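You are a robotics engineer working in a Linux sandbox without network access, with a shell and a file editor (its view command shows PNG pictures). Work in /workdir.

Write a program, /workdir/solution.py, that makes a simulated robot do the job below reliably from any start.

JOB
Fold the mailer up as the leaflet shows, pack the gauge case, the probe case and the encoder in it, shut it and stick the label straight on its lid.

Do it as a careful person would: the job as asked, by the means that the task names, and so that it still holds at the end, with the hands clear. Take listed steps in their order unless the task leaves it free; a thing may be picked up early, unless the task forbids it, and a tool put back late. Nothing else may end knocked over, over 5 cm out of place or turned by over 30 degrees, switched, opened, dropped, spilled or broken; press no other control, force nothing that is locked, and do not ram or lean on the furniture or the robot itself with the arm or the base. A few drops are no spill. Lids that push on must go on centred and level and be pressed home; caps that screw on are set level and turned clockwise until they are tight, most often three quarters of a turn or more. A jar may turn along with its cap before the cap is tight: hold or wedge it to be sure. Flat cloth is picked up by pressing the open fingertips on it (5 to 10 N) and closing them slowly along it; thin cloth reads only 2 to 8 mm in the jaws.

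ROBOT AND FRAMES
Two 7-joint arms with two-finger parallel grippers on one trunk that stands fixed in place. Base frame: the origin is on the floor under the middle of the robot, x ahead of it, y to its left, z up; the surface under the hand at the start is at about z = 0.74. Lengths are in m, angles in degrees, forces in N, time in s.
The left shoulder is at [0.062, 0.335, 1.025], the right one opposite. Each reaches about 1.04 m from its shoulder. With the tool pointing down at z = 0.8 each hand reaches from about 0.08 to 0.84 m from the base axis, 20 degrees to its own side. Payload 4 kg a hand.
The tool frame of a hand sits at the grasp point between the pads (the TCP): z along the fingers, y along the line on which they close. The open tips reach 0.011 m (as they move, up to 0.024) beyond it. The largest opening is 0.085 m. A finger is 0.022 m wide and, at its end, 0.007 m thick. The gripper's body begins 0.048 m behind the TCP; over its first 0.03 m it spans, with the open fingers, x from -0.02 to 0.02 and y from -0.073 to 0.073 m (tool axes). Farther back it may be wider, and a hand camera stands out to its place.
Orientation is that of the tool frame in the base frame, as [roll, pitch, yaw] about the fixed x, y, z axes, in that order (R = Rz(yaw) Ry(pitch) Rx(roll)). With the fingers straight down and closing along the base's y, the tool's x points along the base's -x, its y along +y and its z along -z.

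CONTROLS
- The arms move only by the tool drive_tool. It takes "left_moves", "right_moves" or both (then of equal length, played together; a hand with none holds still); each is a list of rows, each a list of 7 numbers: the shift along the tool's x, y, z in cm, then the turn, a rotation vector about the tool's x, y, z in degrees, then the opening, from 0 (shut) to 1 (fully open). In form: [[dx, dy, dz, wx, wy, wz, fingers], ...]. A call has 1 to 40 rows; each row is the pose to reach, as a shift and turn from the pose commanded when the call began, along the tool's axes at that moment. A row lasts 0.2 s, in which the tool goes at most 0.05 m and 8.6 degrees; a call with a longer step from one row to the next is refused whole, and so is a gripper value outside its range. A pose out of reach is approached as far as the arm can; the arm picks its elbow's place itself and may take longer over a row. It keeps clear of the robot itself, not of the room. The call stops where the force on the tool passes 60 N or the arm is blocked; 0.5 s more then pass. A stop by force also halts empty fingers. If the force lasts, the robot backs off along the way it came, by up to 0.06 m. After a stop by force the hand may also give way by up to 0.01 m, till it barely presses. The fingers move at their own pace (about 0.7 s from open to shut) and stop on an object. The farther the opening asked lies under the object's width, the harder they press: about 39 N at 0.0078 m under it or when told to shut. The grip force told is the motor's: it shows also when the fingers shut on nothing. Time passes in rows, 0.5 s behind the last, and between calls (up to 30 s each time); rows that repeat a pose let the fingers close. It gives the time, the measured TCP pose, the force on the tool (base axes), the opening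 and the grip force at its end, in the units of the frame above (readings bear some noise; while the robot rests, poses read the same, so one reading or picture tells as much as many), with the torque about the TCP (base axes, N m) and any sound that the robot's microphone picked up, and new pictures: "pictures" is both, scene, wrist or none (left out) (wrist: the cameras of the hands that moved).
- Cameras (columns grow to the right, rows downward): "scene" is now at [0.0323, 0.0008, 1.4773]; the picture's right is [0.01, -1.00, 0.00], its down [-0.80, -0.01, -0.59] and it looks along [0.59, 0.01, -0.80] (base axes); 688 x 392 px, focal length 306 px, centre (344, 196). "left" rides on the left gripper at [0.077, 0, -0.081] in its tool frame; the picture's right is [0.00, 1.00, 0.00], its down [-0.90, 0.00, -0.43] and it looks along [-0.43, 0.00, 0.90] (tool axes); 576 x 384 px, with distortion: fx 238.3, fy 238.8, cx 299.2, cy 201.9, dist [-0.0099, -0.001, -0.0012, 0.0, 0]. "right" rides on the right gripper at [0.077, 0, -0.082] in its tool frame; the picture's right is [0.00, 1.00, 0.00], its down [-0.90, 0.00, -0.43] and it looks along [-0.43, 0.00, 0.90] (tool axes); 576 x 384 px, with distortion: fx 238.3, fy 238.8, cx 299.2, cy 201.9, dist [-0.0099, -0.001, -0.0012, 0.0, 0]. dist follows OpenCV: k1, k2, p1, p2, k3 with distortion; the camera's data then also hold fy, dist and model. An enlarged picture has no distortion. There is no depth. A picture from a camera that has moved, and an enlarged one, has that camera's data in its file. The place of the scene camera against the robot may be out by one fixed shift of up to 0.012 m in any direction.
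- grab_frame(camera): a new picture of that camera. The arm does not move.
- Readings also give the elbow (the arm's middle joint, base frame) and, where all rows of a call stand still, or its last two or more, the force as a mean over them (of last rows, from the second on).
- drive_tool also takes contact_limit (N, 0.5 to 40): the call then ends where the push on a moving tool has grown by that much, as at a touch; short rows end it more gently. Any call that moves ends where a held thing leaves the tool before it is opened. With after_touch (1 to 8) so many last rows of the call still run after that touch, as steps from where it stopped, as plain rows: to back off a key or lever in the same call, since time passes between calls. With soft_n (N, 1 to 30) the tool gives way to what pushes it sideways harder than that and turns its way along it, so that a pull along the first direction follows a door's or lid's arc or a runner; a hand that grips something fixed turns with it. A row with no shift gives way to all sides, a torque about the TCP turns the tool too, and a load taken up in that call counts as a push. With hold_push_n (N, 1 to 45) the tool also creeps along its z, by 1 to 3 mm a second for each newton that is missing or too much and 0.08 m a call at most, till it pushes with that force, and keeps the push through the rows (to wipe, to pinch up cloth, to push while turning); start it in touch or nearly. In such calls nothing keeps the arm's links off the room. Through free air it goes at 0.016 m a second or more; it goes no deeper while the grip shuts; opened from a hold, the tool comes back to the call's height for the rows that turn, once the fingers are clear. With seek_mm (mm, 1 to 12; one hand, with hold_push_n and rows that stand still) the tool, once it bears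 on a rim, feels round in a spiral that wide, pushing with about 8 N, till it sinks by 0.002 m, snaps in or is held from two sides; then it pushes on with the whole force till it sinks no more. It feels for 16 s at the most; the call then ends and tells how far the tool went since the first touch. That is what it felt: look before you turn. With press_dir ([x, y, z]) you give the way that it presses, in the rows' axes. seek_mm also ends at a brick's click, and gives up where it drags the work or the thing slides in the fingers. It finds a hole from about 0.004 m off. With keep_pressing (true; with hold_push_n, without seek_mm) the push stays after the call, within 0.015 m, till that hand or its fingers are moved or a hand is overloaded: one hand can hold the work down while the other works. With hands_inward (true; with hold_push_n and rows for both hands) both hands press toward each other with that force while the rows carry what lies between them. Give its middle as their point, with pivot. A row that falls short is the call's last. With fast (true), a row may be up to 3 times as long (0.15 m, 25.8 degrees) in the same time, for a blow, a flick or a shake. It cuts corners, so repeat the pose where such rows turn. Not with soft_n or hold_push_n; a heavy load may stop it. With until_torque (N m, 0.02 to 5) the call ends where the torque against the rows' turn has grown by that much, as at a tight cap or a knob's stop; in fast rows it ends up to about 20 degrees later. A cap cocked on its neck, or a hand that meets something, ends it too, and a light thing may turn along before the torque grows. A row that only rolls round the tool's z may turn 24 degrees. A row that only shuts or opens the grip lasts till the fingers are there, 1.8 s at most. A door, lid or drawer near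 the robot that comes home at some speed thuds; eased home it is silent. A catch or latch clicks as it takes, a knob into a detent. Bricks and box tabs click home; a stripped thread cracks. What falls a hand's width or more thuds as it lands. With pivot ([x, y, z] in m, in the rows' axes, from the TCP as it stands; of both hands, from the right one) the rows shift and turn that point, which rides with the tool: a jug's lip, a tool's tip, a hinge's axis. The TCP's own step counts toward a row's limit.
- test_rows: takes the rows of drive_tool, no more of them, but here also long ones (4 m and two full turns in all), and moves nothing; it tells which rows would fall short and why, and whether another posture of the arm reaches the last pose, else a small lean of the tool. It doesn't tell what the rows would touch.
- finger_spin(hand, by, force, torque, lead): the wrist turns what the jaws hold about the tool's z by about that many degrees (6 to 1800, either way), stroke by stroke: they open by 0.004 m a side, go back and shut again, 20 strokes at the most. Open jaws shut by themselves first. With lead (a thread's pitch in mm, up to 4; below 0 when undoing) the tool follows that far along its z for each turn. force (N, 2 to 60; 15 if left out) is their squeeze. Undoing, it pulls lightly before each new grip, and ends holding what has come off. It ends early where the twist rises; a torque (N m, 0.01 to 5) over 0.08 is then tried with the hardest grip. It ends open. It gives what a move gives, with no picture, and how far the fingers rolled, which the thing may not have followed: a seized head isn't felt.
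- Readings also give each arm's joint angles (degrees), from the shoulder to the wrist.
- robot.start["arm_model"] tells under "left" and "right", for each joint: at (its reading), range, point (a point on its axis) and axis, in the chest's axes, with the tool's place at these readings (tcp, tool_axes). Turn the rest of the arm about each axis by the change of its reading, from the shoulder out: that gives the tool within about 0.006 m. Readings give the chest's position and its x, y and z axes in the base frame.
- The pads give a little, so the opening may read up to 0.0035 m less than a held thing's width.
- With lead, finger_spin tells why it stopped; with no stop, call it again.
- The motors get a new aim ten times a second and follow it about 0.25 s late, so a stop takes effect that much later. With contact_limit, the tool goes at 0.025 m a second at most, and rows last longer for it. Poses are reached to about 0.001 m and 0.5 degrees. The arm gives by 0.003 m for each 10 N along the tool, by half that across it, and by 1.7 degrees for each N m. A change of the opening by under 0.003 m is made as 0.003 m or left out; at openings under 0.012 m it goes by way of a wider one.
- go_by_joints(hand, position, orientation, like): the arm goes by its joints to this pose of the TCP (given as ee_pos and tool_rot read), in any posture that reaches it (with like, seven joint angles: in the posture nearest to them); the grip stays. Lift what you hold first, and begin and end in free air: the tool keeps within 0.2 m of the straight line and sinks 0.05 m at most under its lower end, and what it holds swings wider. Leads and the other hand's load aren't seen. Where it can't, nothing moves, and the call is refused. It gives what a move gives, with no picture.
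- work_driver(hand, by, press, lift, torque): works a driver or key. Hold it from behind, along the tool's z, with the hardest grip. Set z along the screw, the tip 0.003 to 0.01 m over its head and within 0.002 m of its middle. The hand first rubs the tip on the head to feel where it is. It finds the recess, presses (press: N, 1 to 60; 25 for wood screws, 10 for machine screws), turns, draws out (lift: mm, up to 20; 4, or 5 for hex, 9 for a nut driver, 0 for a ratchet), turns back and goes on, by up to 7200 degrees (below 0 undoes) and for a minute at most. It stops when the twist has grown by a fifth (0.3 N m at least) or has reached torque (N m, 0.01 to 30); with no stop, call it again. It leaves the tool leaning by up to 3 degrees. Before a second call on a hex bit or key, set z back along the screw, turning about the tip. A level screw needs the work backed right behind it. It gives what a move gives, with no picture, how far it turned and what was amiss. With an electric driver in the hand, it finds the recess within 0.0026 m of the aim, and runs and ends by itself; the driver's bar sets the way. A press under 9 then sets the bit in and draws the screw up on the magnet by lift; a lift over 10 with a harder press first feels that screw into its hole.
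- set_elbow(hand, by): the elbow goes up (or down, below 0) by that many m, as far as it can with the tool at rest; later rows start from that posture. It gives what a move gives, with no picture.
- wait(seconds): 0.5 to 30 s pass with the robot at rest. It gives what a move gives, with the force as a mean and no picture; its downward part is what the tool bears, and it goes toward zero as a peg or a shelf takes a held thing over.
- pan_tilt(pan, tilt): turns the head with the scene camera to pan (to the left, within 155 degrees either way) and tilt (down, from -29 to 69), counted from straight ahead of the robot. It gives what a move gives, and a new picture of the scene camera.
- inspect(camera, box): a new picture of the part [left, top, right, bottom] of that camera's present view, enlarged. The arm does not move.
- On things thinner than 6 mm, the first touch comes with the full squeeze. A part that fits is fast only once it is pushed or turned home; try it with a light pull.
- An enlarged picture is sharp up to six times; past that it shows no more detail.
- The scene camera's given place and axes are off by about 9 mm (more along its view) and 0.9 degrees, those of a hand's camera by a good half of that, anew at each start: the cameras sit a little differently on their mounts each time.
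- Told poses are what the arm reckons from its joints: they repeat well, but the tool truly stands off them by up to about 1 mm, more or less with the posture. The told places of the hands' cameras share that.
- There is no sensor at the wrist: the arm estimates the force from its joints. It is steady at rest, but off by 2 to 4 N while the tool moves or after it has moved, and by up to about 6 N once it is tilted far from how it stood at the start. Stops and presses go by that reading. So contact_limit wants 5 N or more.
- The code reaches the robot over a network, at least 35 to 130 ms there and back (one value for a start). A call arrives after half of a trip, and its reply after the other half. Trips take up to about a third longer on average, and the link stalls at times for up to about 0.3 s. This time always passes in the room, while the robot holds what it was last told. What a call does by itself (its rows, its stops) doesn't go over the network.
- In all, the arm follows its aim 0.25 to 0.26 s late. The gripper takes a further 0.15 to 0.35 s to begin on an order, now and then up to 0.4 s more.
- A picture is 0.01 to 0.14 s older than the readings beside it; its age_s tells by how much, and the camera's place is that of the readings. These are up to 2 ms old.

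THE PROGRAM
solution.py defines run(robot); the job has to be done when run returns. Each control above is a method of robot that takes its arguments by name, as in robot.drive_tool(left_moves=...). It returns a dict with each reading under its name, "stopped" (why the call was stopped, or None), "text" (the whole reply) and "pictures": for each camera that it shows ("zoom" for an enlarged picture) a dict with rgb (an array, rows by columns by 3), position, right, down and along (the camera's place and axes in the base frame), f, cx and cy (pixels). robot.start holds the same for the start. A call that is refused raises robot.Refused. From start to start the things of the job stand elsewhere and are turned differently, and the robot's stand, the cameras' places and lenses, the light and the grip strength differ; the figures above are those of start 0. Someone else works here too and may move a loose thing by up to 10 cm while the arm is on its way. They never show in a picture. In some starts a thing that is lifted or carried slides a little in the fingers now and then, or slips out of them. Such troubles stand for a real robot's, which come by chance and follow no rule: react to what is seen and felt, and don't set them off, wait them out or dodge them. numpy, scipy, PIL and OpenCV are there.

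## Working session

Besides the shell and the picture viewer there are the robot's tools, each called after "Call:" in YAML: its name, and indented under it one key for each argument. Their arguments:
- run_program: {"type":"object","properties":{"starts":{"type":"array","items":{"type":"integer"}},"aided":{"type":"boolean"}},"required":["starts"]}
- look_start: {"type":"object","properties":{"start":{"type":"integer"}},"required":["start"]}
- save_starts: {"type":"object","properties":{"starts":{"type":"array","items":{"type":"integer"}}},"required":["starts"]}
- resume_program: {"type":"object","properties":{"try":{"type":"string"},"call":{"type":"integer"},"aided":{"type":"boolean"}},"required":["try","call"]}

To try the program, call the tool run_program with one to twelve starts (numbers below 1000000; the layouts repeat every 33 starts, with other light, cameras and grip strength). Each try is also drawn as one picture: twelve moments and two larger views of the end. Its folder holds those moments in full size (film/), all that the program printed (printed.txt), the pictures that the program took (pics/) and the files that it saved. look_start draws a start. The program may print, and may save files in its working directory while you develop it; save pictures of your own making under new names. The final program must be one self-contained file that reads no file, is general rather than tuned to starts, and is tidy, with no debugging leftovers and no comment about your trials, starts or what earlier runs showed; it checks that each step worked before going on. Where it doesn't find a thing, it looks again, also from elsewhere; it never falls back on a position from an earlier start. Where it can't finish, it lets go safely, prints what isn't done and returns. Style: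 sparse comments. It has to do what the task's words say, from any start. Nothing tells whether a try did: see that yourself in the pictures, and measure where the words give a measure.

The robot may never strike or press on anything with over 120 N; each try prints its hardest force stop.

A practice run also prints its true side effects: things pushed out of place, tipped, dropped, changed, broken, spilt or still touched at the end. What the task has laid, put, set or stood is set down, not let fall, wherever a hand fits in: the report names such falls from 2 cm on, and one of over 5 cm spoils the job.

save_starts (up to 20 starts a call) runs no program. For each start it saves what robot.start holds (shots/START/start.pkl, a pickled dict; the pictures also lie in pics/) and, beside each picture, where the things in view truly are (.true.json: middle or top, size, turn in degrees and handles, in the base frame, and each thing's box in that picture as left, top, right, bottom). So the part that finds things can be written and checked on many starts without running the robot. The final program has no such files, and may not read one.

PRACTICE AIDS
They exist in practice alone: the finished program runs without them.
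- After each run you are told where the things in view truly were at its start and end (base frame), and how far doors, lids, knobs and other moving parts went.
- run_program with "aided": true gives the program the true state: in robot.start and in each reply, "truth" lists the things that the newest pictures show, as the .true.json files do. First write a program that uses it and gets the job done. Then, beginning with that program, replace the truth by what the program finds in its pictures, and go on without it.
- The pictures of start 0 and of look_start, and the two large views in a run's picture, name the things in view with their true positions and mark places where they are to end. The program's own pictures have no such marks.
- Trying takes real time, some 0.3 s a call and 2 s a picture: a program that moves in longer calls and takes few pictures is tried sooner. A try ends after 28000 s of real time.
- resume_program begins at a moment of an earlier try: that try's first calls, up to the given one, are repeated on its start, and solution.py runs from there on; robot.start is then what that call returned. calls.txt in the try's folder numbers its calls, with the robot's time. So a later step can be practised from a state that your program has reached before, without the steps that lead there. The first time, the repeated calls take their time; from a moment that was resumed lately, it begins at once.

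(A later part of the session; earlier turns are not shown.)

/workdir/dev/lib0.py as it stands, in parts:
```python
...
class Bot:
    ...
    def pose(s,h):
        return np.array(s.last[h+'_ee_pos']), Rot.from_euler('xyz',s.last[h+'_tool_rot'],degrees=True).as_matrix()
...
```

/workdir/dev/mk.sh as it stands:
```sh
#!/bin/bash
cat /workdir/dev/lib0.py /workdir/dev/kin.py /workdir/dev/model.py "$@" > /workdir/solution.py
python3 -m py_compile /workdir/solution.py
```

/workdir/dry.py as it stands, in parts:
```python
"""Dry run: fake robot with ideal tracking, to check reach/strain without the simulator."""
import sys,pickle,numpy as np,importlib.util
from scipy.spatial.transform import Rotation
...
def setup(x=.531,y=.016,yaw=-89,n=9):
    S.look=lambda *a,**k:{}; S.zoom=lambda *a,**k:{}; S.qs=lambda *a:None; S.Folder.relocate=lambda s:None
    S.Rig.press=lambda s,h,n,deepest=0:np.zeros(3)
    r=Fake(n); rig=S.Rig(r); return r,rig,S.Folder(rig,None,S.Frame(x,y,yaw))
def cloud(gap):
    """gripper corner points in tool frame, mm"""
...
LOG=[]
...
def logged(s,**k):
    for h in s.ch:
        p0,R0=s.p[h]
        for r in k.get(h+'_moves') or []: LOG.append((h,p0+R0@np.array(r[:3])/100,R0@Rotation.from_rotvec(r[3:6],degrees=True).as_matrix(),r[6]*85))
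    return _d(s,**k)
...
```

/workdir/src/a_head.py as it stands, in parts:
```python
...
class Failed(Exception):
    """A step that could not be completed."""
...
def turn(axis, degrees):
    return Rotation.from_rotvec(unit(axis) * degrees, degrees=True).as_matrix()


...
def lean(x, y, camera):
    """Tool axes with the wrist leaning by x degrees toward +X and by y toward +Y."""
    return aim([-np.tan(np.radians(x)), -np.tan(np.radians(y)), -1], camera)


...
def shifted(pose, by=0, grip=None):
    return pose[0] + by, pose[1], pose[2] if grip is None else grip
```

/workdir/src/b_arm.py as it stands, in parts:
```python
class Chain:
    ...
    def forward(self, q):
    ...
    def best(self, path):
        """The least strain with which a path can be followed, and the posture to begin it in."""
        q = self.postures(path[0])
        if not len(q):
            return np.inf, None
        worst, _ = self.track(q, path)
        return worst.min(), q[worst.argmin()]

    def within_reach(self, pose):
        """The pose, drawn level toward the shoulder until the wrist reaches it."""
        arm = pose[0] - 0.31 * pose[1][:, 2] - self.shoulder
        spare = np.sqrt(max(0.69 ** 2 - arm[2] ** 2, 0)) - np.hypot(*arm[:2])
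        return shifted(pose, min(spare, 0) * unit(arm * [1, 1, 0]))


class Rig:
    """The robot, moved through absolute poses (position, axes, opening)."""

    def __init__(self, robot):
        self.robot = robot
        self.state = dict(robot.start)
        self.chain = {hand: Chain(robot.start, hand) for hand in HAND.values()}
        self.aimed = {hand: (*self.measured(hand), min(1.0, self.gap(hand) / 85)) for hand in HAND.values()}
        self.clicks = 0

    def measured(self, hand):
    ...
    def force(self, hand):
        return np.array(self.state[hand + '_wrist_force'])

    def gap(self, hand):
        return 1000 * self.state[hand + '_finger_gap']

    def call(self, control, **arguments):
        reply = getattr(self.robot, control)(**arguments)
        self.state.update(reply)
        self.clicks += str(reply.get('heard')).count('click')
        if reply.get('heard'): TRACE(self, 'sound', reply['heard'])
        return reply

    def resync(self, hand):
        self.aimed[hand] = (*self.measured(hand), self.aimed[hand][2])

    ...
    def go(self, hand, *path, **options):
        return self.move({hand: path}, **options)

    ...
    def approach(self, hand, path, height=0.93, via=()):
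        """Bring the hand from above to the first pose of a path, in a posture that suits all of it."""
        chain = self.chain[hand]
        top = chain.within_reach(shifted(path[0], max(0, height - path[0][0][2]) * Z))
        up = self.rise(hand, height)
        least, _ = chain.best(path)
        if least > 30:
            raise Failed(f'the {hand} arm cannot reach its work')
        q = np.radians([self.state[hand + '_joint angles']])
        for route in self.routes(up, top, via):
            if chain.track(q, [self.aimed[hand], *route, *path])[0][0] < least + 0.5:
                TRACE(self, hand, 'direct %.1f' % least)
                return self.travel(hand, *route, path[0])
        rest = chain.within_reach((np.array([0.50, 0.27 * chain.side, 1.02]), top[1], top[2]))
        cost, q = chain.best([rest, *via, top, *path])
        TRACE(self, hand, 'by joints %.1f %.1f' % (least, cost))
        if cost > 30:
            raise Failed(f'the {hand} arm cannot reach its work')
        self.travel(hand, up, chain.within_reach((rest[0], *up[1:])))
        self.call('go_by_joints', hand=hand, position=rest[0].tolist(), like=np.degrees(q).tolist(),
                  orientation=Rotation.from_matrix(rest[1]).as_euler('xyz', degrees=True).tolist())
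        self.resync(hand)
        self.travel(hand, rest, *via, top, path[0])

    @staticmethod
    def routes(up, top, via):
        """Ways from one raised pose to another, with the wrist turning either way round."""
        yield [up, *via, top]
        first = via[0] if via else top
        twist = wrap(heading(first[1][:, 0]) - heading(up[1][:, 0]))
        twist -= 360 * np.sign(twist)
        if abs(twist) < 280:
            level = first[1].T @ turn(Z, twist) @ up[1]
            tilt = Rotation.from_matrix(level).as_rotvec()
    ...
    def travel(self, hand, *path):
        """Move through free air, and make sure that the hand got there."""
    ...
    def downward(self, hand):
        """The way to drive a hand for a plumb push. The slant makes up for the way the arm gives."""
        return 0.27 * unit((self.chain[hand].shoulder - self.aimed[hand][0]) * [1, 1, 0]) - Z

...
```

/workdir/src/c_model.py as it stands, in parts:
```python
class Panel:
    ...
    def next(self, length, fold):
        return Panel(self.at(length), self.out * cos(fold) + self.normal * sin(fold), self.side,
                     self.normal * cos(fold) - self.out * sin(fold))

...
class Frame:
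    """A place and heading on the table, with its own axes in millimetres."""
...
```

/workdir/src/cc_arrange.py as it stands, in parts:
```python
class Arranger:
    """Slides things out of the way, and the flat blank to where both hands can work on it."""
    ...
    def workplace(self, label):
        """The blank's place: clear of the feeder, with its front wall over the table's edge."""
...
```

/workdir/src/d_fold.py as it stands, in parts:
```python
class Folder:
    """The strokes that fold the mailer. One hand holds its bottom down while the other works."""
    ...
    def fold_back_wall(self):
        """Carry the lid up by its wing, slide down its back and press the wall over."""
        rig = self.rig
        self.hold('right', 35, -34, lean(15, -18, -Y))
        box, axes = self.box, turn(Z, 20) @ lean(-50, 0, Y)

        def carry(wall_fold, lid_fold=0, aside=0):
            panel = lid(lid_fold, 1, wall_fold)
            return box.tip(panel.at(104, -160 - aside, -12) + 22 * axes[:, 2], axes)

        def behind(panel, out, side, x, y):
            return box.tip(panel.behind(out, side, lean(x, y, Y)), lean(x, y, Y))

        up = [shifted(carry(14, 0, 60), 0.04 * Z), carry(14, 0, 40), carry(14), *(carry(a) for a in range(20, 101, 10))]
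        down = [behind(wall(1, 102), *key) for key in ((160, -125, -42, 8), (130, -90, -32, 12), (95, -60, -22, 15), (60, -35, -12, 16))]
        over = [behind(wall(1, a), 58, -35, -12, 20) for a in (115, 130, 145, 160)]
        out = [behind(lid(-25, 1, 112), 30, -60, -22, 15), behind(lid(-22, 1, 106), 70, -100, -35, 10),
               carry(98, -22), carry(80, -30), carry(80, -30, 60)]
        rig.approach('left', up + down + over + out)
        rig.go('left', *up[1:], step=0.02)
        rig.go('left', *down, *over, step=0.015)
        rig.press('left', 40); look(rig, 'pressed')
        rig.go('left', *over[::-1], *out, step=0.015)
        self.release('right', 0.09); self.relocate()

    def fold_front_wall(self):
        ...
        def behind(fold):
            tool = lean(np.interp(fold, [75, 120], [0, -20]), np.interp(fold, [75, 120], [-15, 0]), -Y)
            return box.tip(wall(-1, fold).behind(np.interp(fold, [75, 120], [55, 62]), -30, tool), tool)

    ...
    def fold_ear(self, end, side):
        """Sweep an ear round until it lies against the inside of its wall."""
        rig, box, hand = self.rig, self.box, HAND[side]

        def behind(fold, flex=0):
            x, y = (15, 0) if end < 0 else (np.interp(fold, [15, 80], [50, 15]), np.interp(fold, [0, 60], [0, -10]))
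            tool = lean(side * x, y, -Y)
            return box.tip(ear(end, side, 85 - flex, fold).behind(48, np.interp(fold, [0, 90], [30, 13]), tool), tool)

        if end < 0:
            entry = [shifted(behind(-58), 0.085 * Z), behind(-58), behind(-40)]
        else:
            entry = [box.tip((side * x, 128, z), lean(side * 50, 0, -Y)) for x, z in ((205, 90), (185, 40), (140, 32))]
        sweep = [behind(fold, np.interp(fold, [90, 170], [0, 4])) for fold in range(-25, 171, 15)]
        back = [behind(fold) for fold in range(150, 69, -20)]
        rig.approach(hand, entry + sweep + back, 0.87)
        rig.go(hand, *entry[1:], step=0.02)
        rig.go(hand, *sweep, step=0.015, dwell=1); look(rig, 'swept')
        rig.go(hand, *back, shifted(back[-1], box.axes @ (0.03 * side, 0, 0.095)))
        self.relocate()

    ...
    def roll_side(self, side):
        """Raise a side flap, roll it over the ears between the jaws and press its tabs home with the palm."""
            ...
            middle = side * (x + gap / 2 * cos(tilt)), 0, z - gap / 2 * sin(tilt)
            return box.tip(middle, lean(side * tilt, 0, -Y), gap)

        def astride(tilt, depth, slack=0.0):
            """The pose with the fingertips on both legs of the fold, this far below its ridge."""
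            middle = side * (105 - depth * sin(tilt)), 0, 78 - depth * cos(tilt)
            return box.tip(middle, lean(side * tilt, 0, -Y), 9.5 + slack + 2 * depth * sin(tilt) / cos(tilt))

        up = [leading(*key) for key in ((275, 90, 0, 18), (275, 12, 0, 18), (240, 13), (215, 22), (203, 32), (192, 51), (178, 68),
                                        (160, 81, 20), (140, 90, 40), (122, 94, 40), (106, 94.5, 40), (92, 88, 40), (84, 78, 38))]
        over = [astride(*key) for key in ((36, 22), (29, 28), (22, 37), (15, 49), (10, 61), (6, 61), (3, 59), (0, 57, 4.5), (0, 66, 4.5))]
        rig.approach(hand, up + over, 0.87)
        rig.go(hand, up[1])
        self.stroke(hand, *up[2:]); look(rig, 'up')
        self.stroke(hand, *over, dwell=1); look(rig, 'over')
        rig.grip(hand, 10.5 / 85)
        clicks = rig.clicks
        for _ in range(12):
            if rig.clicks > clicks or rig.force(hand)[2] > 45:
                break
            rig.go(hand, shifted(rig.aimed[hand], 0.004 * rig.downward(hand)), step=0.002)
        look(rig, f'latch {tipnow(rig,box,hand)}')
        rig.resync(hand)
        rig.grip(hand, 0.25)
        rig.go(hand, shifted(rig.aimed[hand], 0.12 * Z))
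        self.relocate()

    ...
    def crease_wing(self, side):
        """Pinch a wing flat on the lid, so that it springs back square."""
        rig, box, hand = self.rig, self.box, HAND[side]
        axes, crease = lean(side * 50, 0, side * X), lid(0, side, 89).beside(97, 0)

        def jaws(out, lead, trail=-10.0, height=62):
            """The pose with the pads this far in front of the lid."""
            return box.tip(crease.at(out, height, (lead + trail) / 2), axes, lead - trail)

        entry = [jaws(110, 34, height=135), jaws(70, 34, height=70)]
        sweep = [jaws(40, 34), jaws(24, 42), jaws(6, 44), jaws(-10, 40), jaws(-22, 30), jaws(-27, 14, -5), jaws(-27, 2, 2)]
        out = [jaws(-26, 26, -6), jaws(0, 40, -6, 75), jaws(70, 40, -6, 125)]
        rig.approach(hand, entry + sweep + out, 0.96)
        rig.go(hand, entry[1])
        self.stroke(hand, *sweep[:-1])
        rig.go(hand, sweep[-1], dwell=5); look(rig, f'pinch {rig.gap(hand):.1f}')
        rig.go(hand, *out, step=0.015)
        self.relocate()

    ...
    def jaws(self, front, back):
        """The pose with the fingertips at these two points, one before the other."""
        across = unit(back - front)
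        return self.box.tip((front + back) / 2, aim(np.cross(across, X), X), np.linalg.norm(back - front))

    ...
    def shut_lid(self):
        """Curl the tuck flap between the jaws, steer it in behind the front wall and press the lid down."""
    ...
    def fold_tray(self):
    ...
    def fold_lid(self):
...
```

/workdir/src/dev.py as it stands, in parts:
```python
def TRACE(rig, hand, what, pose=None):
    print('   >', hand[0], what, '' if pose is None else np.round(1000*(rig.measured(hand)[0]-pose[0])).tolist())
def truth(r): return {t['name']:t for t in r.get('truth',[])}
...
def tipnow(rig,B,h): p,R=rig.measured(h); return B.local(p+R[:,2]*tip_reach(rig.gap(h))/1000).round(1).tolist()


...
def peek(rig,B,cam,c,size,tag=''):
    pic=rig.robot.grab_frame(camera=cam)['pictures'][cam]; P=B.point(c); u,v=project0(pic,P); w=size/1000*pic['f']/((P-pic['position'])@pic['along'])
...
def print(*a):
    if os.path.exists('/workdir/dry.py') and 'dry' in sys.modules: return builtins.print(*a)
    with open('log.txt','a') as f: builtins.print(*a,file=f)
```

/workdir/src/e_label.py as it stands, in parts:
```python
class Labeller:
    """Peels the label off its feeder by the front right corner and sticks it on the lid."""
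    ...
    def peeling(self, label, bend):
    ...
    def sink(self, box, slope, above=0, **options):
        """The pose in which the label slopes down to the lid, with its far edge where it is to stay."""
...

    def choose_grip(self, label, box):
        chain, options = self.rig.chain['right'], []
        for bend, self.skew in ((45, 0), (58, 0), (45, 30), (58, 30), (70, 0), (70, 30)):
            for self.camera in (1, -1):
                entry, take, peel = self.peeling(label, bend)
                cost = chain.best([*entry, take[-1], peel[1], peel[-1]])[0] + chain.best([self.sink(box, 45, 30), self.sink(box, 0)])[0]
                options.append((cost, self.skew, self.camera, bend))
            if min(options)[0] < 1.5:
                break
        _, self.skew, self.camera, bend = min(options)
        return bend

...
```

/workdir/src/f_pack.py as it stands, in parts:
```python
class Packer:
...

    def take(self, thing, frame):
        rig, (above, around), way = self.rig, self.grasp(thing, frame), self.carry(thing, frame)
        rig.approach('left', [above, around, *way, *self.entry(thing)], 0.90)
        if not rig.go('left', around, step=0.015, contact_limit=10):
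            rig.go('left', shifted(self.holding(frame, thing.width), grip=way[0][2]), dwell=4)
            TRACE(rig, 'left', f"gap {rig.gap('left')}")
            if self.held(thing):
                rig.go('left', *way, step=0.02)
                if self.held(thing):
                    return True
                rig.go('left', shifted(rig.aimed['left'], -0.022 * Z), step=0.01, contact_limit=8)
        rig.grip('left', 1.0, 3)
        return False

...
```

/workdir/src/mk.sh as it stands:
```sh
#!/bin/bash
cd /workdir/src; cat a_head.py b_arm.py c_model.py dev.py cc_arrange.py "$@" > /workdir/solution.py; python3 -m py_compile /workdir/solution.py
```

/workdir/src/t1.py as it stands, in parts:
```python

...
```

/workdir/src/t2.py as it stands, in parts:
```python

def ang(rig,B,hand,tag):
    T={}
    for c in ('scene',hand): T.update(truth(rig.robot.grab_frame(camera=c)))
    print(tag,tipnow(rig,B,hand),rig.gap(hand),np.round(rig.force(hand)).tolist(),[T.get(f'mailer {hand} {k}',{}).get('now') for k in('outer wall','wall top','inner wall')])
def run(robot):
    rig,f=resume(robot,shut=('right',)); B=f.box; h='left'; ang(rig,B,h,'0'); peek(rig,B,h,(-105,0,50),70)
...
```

View /workdir/runs/059_start6/shots.png

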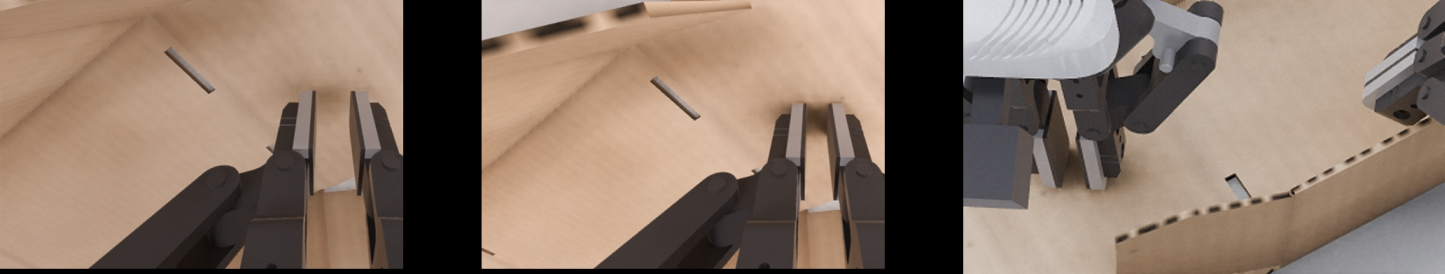

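View /workdir/runs/059_start6/film.png

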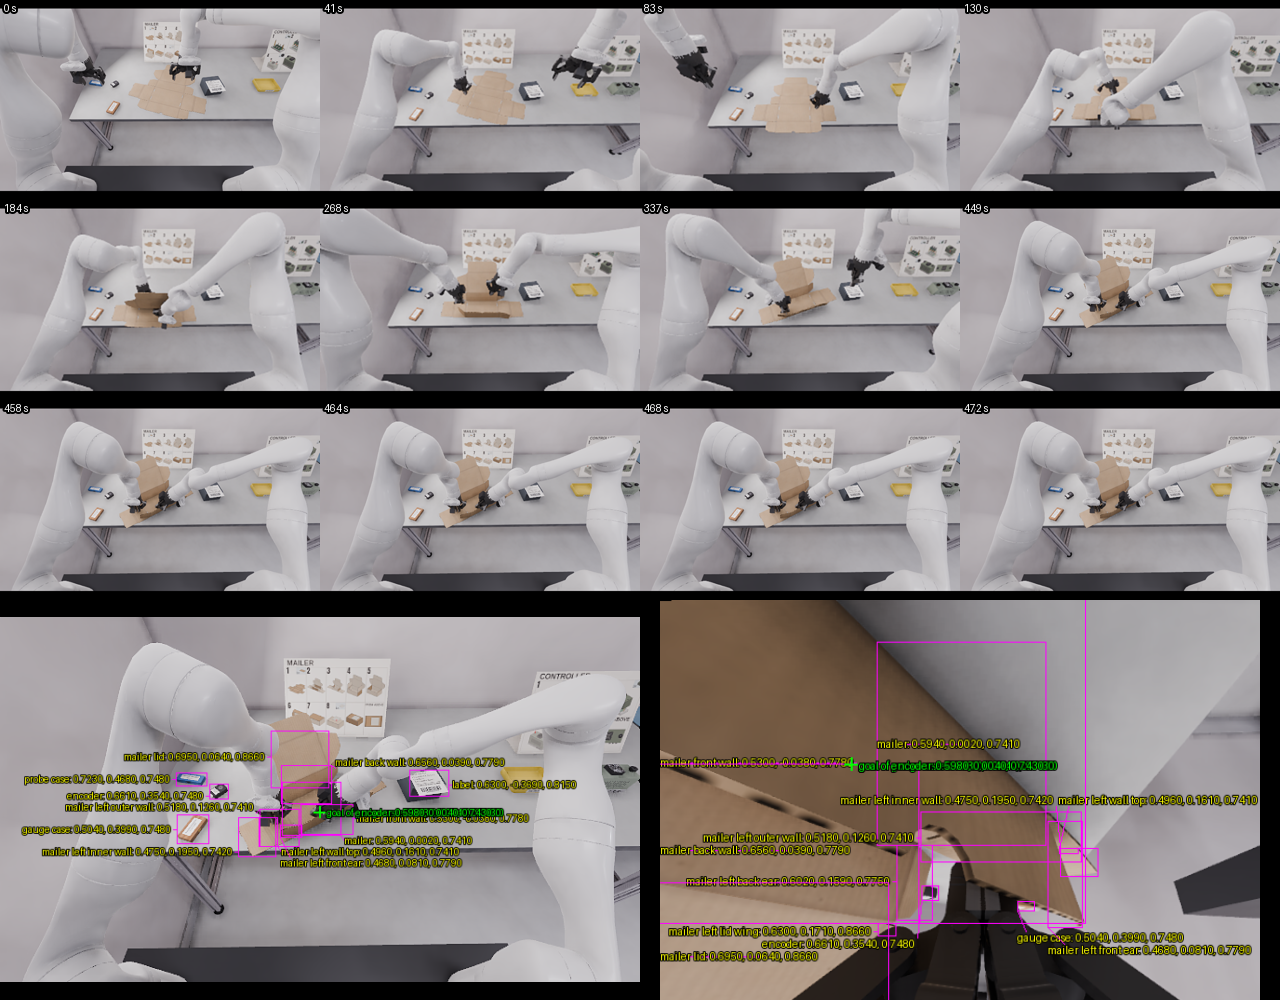

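```bash
cd /workdir
python3 - <<'E'
s=open('/workdir/src/d_fold.py').read()
s=s.replace("box, axes = self.box, turn(Z, 20) @ lean(-50, 0, Y)","box, axes = self.box, turn(Z, 30) @ lean(-50, 0, Y)")
s=s.replace("up = [shifted(carry(14, 0, 60), 0.04 * Z), carry(14, 0, 40),","up = [shifted(carry(14, 0, 45), 0.04 * Z), carry(14, 0, 40),").replace("carry(80, -30, 60)]","carry(80, -30, 45)]")
s=s.replace("behind(np.interp(fold, [75, 120], [55, 62]), -30, tool)","behind(np.interp(fold, [75, 125, 160], [55, 62, 52]), -30, tool)")
s=s.replace("lean(side * 50, 0, -Y)) for x, z in ((205, 90), (185, 40), (140, 32))]","lean(side * tilt, 0, -Y)) for x, z, tilt in ((195, 90, 40), (185, 40, 44), (140, 32, 50))]")
s=s.replace("(240, 13),","(240, 13, 0, 31),").replace("(215, 22), (203, 32),","(215, 22, 0, 38), (203, 32, 0, 41),")
s=s.replace("entry = [jaws(110, 34, height=135), jaws(70, 34, height=70)]","entry = [jaws(72, 34, height=150), jaws(70, 34, height=70)]")
s=s.replace("""        for _ in range(12):
            if rig.clicks > clicks or rig.force(hand)[2] > 45:
                break
            rig.go(hand, shifted(rig.aimed[hand], 0.004 * rig.downward(hand)), step=0.002)
""","""        ang(rig,box,hand,'0'); peek(rig,box,hand,(105*side,0,50),70)
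        for k in range(12):
            if rig.clicks > clicks or rig.force(hand)[2] > 35:
                break
            rig.go(hand, shifted(rig.aimed[hand], 0.004 * rig.downward(hand)), step=0.002); ang(rig,box,hand,k)
        peek(rig,box,hand,(105*side,0,50),70); peek(rig,box,'scene',(105*side,0,50),90)
        for k in range(4):
            if rig.clicks > clicks: break
            rig.go(hand, shifted(rig.aimed[hand], 0.003*(k>0) * rig.downward(hand), 7/85), step=0.002); ang(rig,box,hand,f'p{k}')
""")
open('/workdir/src/d_fold.py','w').write(s)
s=open('/workdir/src/b_arm.py').read()
a=s.index("        rest = chain.within_reach((np.array([0.50"); b=s.index("    @staticmethod\n    def routes")
s=s[:a]+'''        rest = chain.resting(top)
        cost, q = chain.best([rest, *via, top, *path])
        TRACE(self, hand, 'by joints %.1f %.1f' % (least, cost))
        if cost > 30:
            raise Failed(f'the {hand} arm cannot reach its work')
        self.travel(hand, up, chain.resting(up))
        self.take_posture(hand, q)
        self.travel(hand, rest, *via, top, path[0])

    def take_posture(self, hand, q, halvings=3):
        position, axes = (part[0] for part in self.chain[hand].forward(q[None])[:2])
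        try:
            self.call('go_by_joints', hand=hand, position=position.tolist(), like=np.degrees(q).tolist(),
                      orientation=Rotation.from_matrix(axes).as_euler('xyz', degrees=True).tolist())
        except self.robot.Refused:
            TRACE(self, hand, f'refused {np.round(self.state[hand + "_joint angles"])} {np.round(np.degrees(q))}')
            if not halvings:
                raise Failed(f'the {hand} arm cannot change its posture')
            self.take_posture(hand, (q + np.radians(self.state[hand + '_joint angles'])) / 2, halvings - 1)
            self.take_posture(hand, q, halvings - 1)
        self.resync(hand)

'''+s[b:]
s=s.replace('''

class Rig:''','''
    def resting(self, pose):
        """The pose moved to where the arm has room to change its posture."""
        return self.within_reach((np.array([0.48, 0.28 * self.side, 1.06]) + 0.12 * pose[1][:, 2] * [1, 1, 0], *pose[1:]))


class Rig:''')
open('/workdir/src/b_arm.py','w').write(s)
s=open('/workdir/src/dev.py').read()
s+='''def ang(rig,B,hand,tag):
    T={}
    for c in ('scene',hand): T.update(truth(rig.robot.grab_frame(camera=c)))
    print(tag,tipnow(rig,B,hand),rig.gap(hand),np.round(rig.force(hand)).tolist(),[T.get(f'mailer {hand} {k}',{}).get('now') for k in('outer wall','wall top','inner wall')])
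'''
open('/workdir/src/dev.py','w').write(s)
s=open('/workdir/dry.py').read()
s=s.replace("S.zoom=lambda","S.ang=S.peek=S.lab=S.zoom=lambda").replace("LOG.append((h,","LOG.append((h+':'+next((f.name for f in traceback.extract_stack()[::-1] if f.name not in('logged','call','move','go','travel','approach','grip','stroke','<genexpr>')),''),").replace("import sys,","import traceback,sys,")
open('/workdir/dry.py','w').write(s)
s=open('/workdir/src/e_label.py').read()
a=s.index("    def choose_grip"); b=s.index("    def take(")
s=s[:a]+'''    def transfer(self, lifted, box):
        return [lifted, *(self.rig.chain['right'].within_reach(shifted(pose, (0.97 - pose[0][2]) * Z)) for pose in (lifted, self.sink(box, 45)))]

    def choose_grip(self, label, box):
        chain, options = self.rig.chain['right'], []
        for bend, self.skew in ((45, 0), (58, 0), (45, 30), (58, 30), (70, 0), (70, 30)):
            for self.camera in (1, -1):
                entry, take, peel = self.peeling(label, bend)
                taking, laying = [*entry, take[-1], peel[1], peel[-1]], [self.sink(box, 45), self.sink(box, 0)]
                apart = max(chain.best(taking)[0], chain.best(laying)[0]) + 3
                options.append((min(chain.best(taking + self.transfer(peel[-1], box) + laying)[0], apart), self.skew, self.camera, bend))
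            if min(options)[0] < 1.5:
                break
        TRACE(self.rig, 'right', np.round(min(options), 1))
        _, self.skew, self.camera, bend = min(options)
        return bend

'''+s[b:]
open('/workdir/src/e_label.py','w').write(s)
E
src/mk.sh d_fold.py e_label.py f_pack.py t1.py; python3 - <<'E'
import io,contextlib,json
from dry import *
r,rig,f=setup(.44,.035,-90,17); S.Folder.roll_side.__globals__
with contextlib.redirect_stdout(io.StringIO()): f.fold_tray(); f.fold_lid(); f.shut_lid()
M={}
for h,p,R,g in LOG:
    if h[0]=='l': M[h]=max(M.get(h,0),(p+cloud(g)@R.T/1000)[:,1].max())
print({k[5:]:round(v,3) for k,v in M.items() if v>.46})
edges=[.366,.362,.38,.324,.33,.424,.456,.386,.33,.41,.384,.332,.432,.306,.436,.326,.346,.32,.426,.366]
for n in range(20):
    T={t['name']:t for t in json.load(open(f'/workdir/shots/{n}/pics/000_scene.true.json'))['things']}; lab=S.Frame(*T['label']['centre'][:2],T['label']['yaw'])
    b=io.StringIO()
    with contextlib.redirect_stdout(b): S.Labeller(rig).choose_grip(lab,S.Arranger(rig,None,edges[n]).workplace(lab))
    print(n,b.getvalue().strip()[4:].replace(' ',''),end=' ')
E
```

```text
{'hold': np.float64(0.467), 'fold_back_wall': np.float64(0.465), 'fold_front_wall': np.float64(0.465), 'fold_ear': np.float64(0.468), 'roll_side': np.float64(0.477), 'crease_wing': np.float64(0.469)}
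0 [0.40.1.58.] 1 [1.50.1.58.] 2 [0.10.1.45.] 3 [2.40.-1.70.] 4 [0.20.1.45.] 5 [1.40.1.45.] 6 [0.30.1.58.] 7 [0.20.1.45.] 8 [1.80.-1.70.] 9 [1.0.-1.58.] 10 [0.10.1.45.] 11 [0.30.1.45.] 12 [0.10.1.45.] 13 [2.0.-1.70.] 14 [0.50.-1.45.] 15 [0.60.1.45.] 16 [0.60.1.45.] 17 [1.10.1.58.] 18 [0.10.1.45.] 19 [1.40.1.58.] 
```

```bash
cd /workdir; ls; wc -l src/*.py; cat src/mk.sh
```

```text
__pycache__
dev
dry.py
lg.sh
pics
runs
shots
solution.py
src
start0
   87 src/a_head.py
  236 src/b_arm.py
  112 src/c_model.py
  120 src/cc_arrange.py
  330 src/d_fold.py
   91 src/dev.py
   82 src/e_label.py
   87 src/f_pack.py
   11 src/t1.py
   15 src/t2.py
 1171 total
#!/bin/bash
cd /workdir/src; cat a_head.py b_arm.py c_model.py dev.py cc_arrange.py "$@" > /workdir/solution.py; python3 -m py_compile /workdir/solution.py
```

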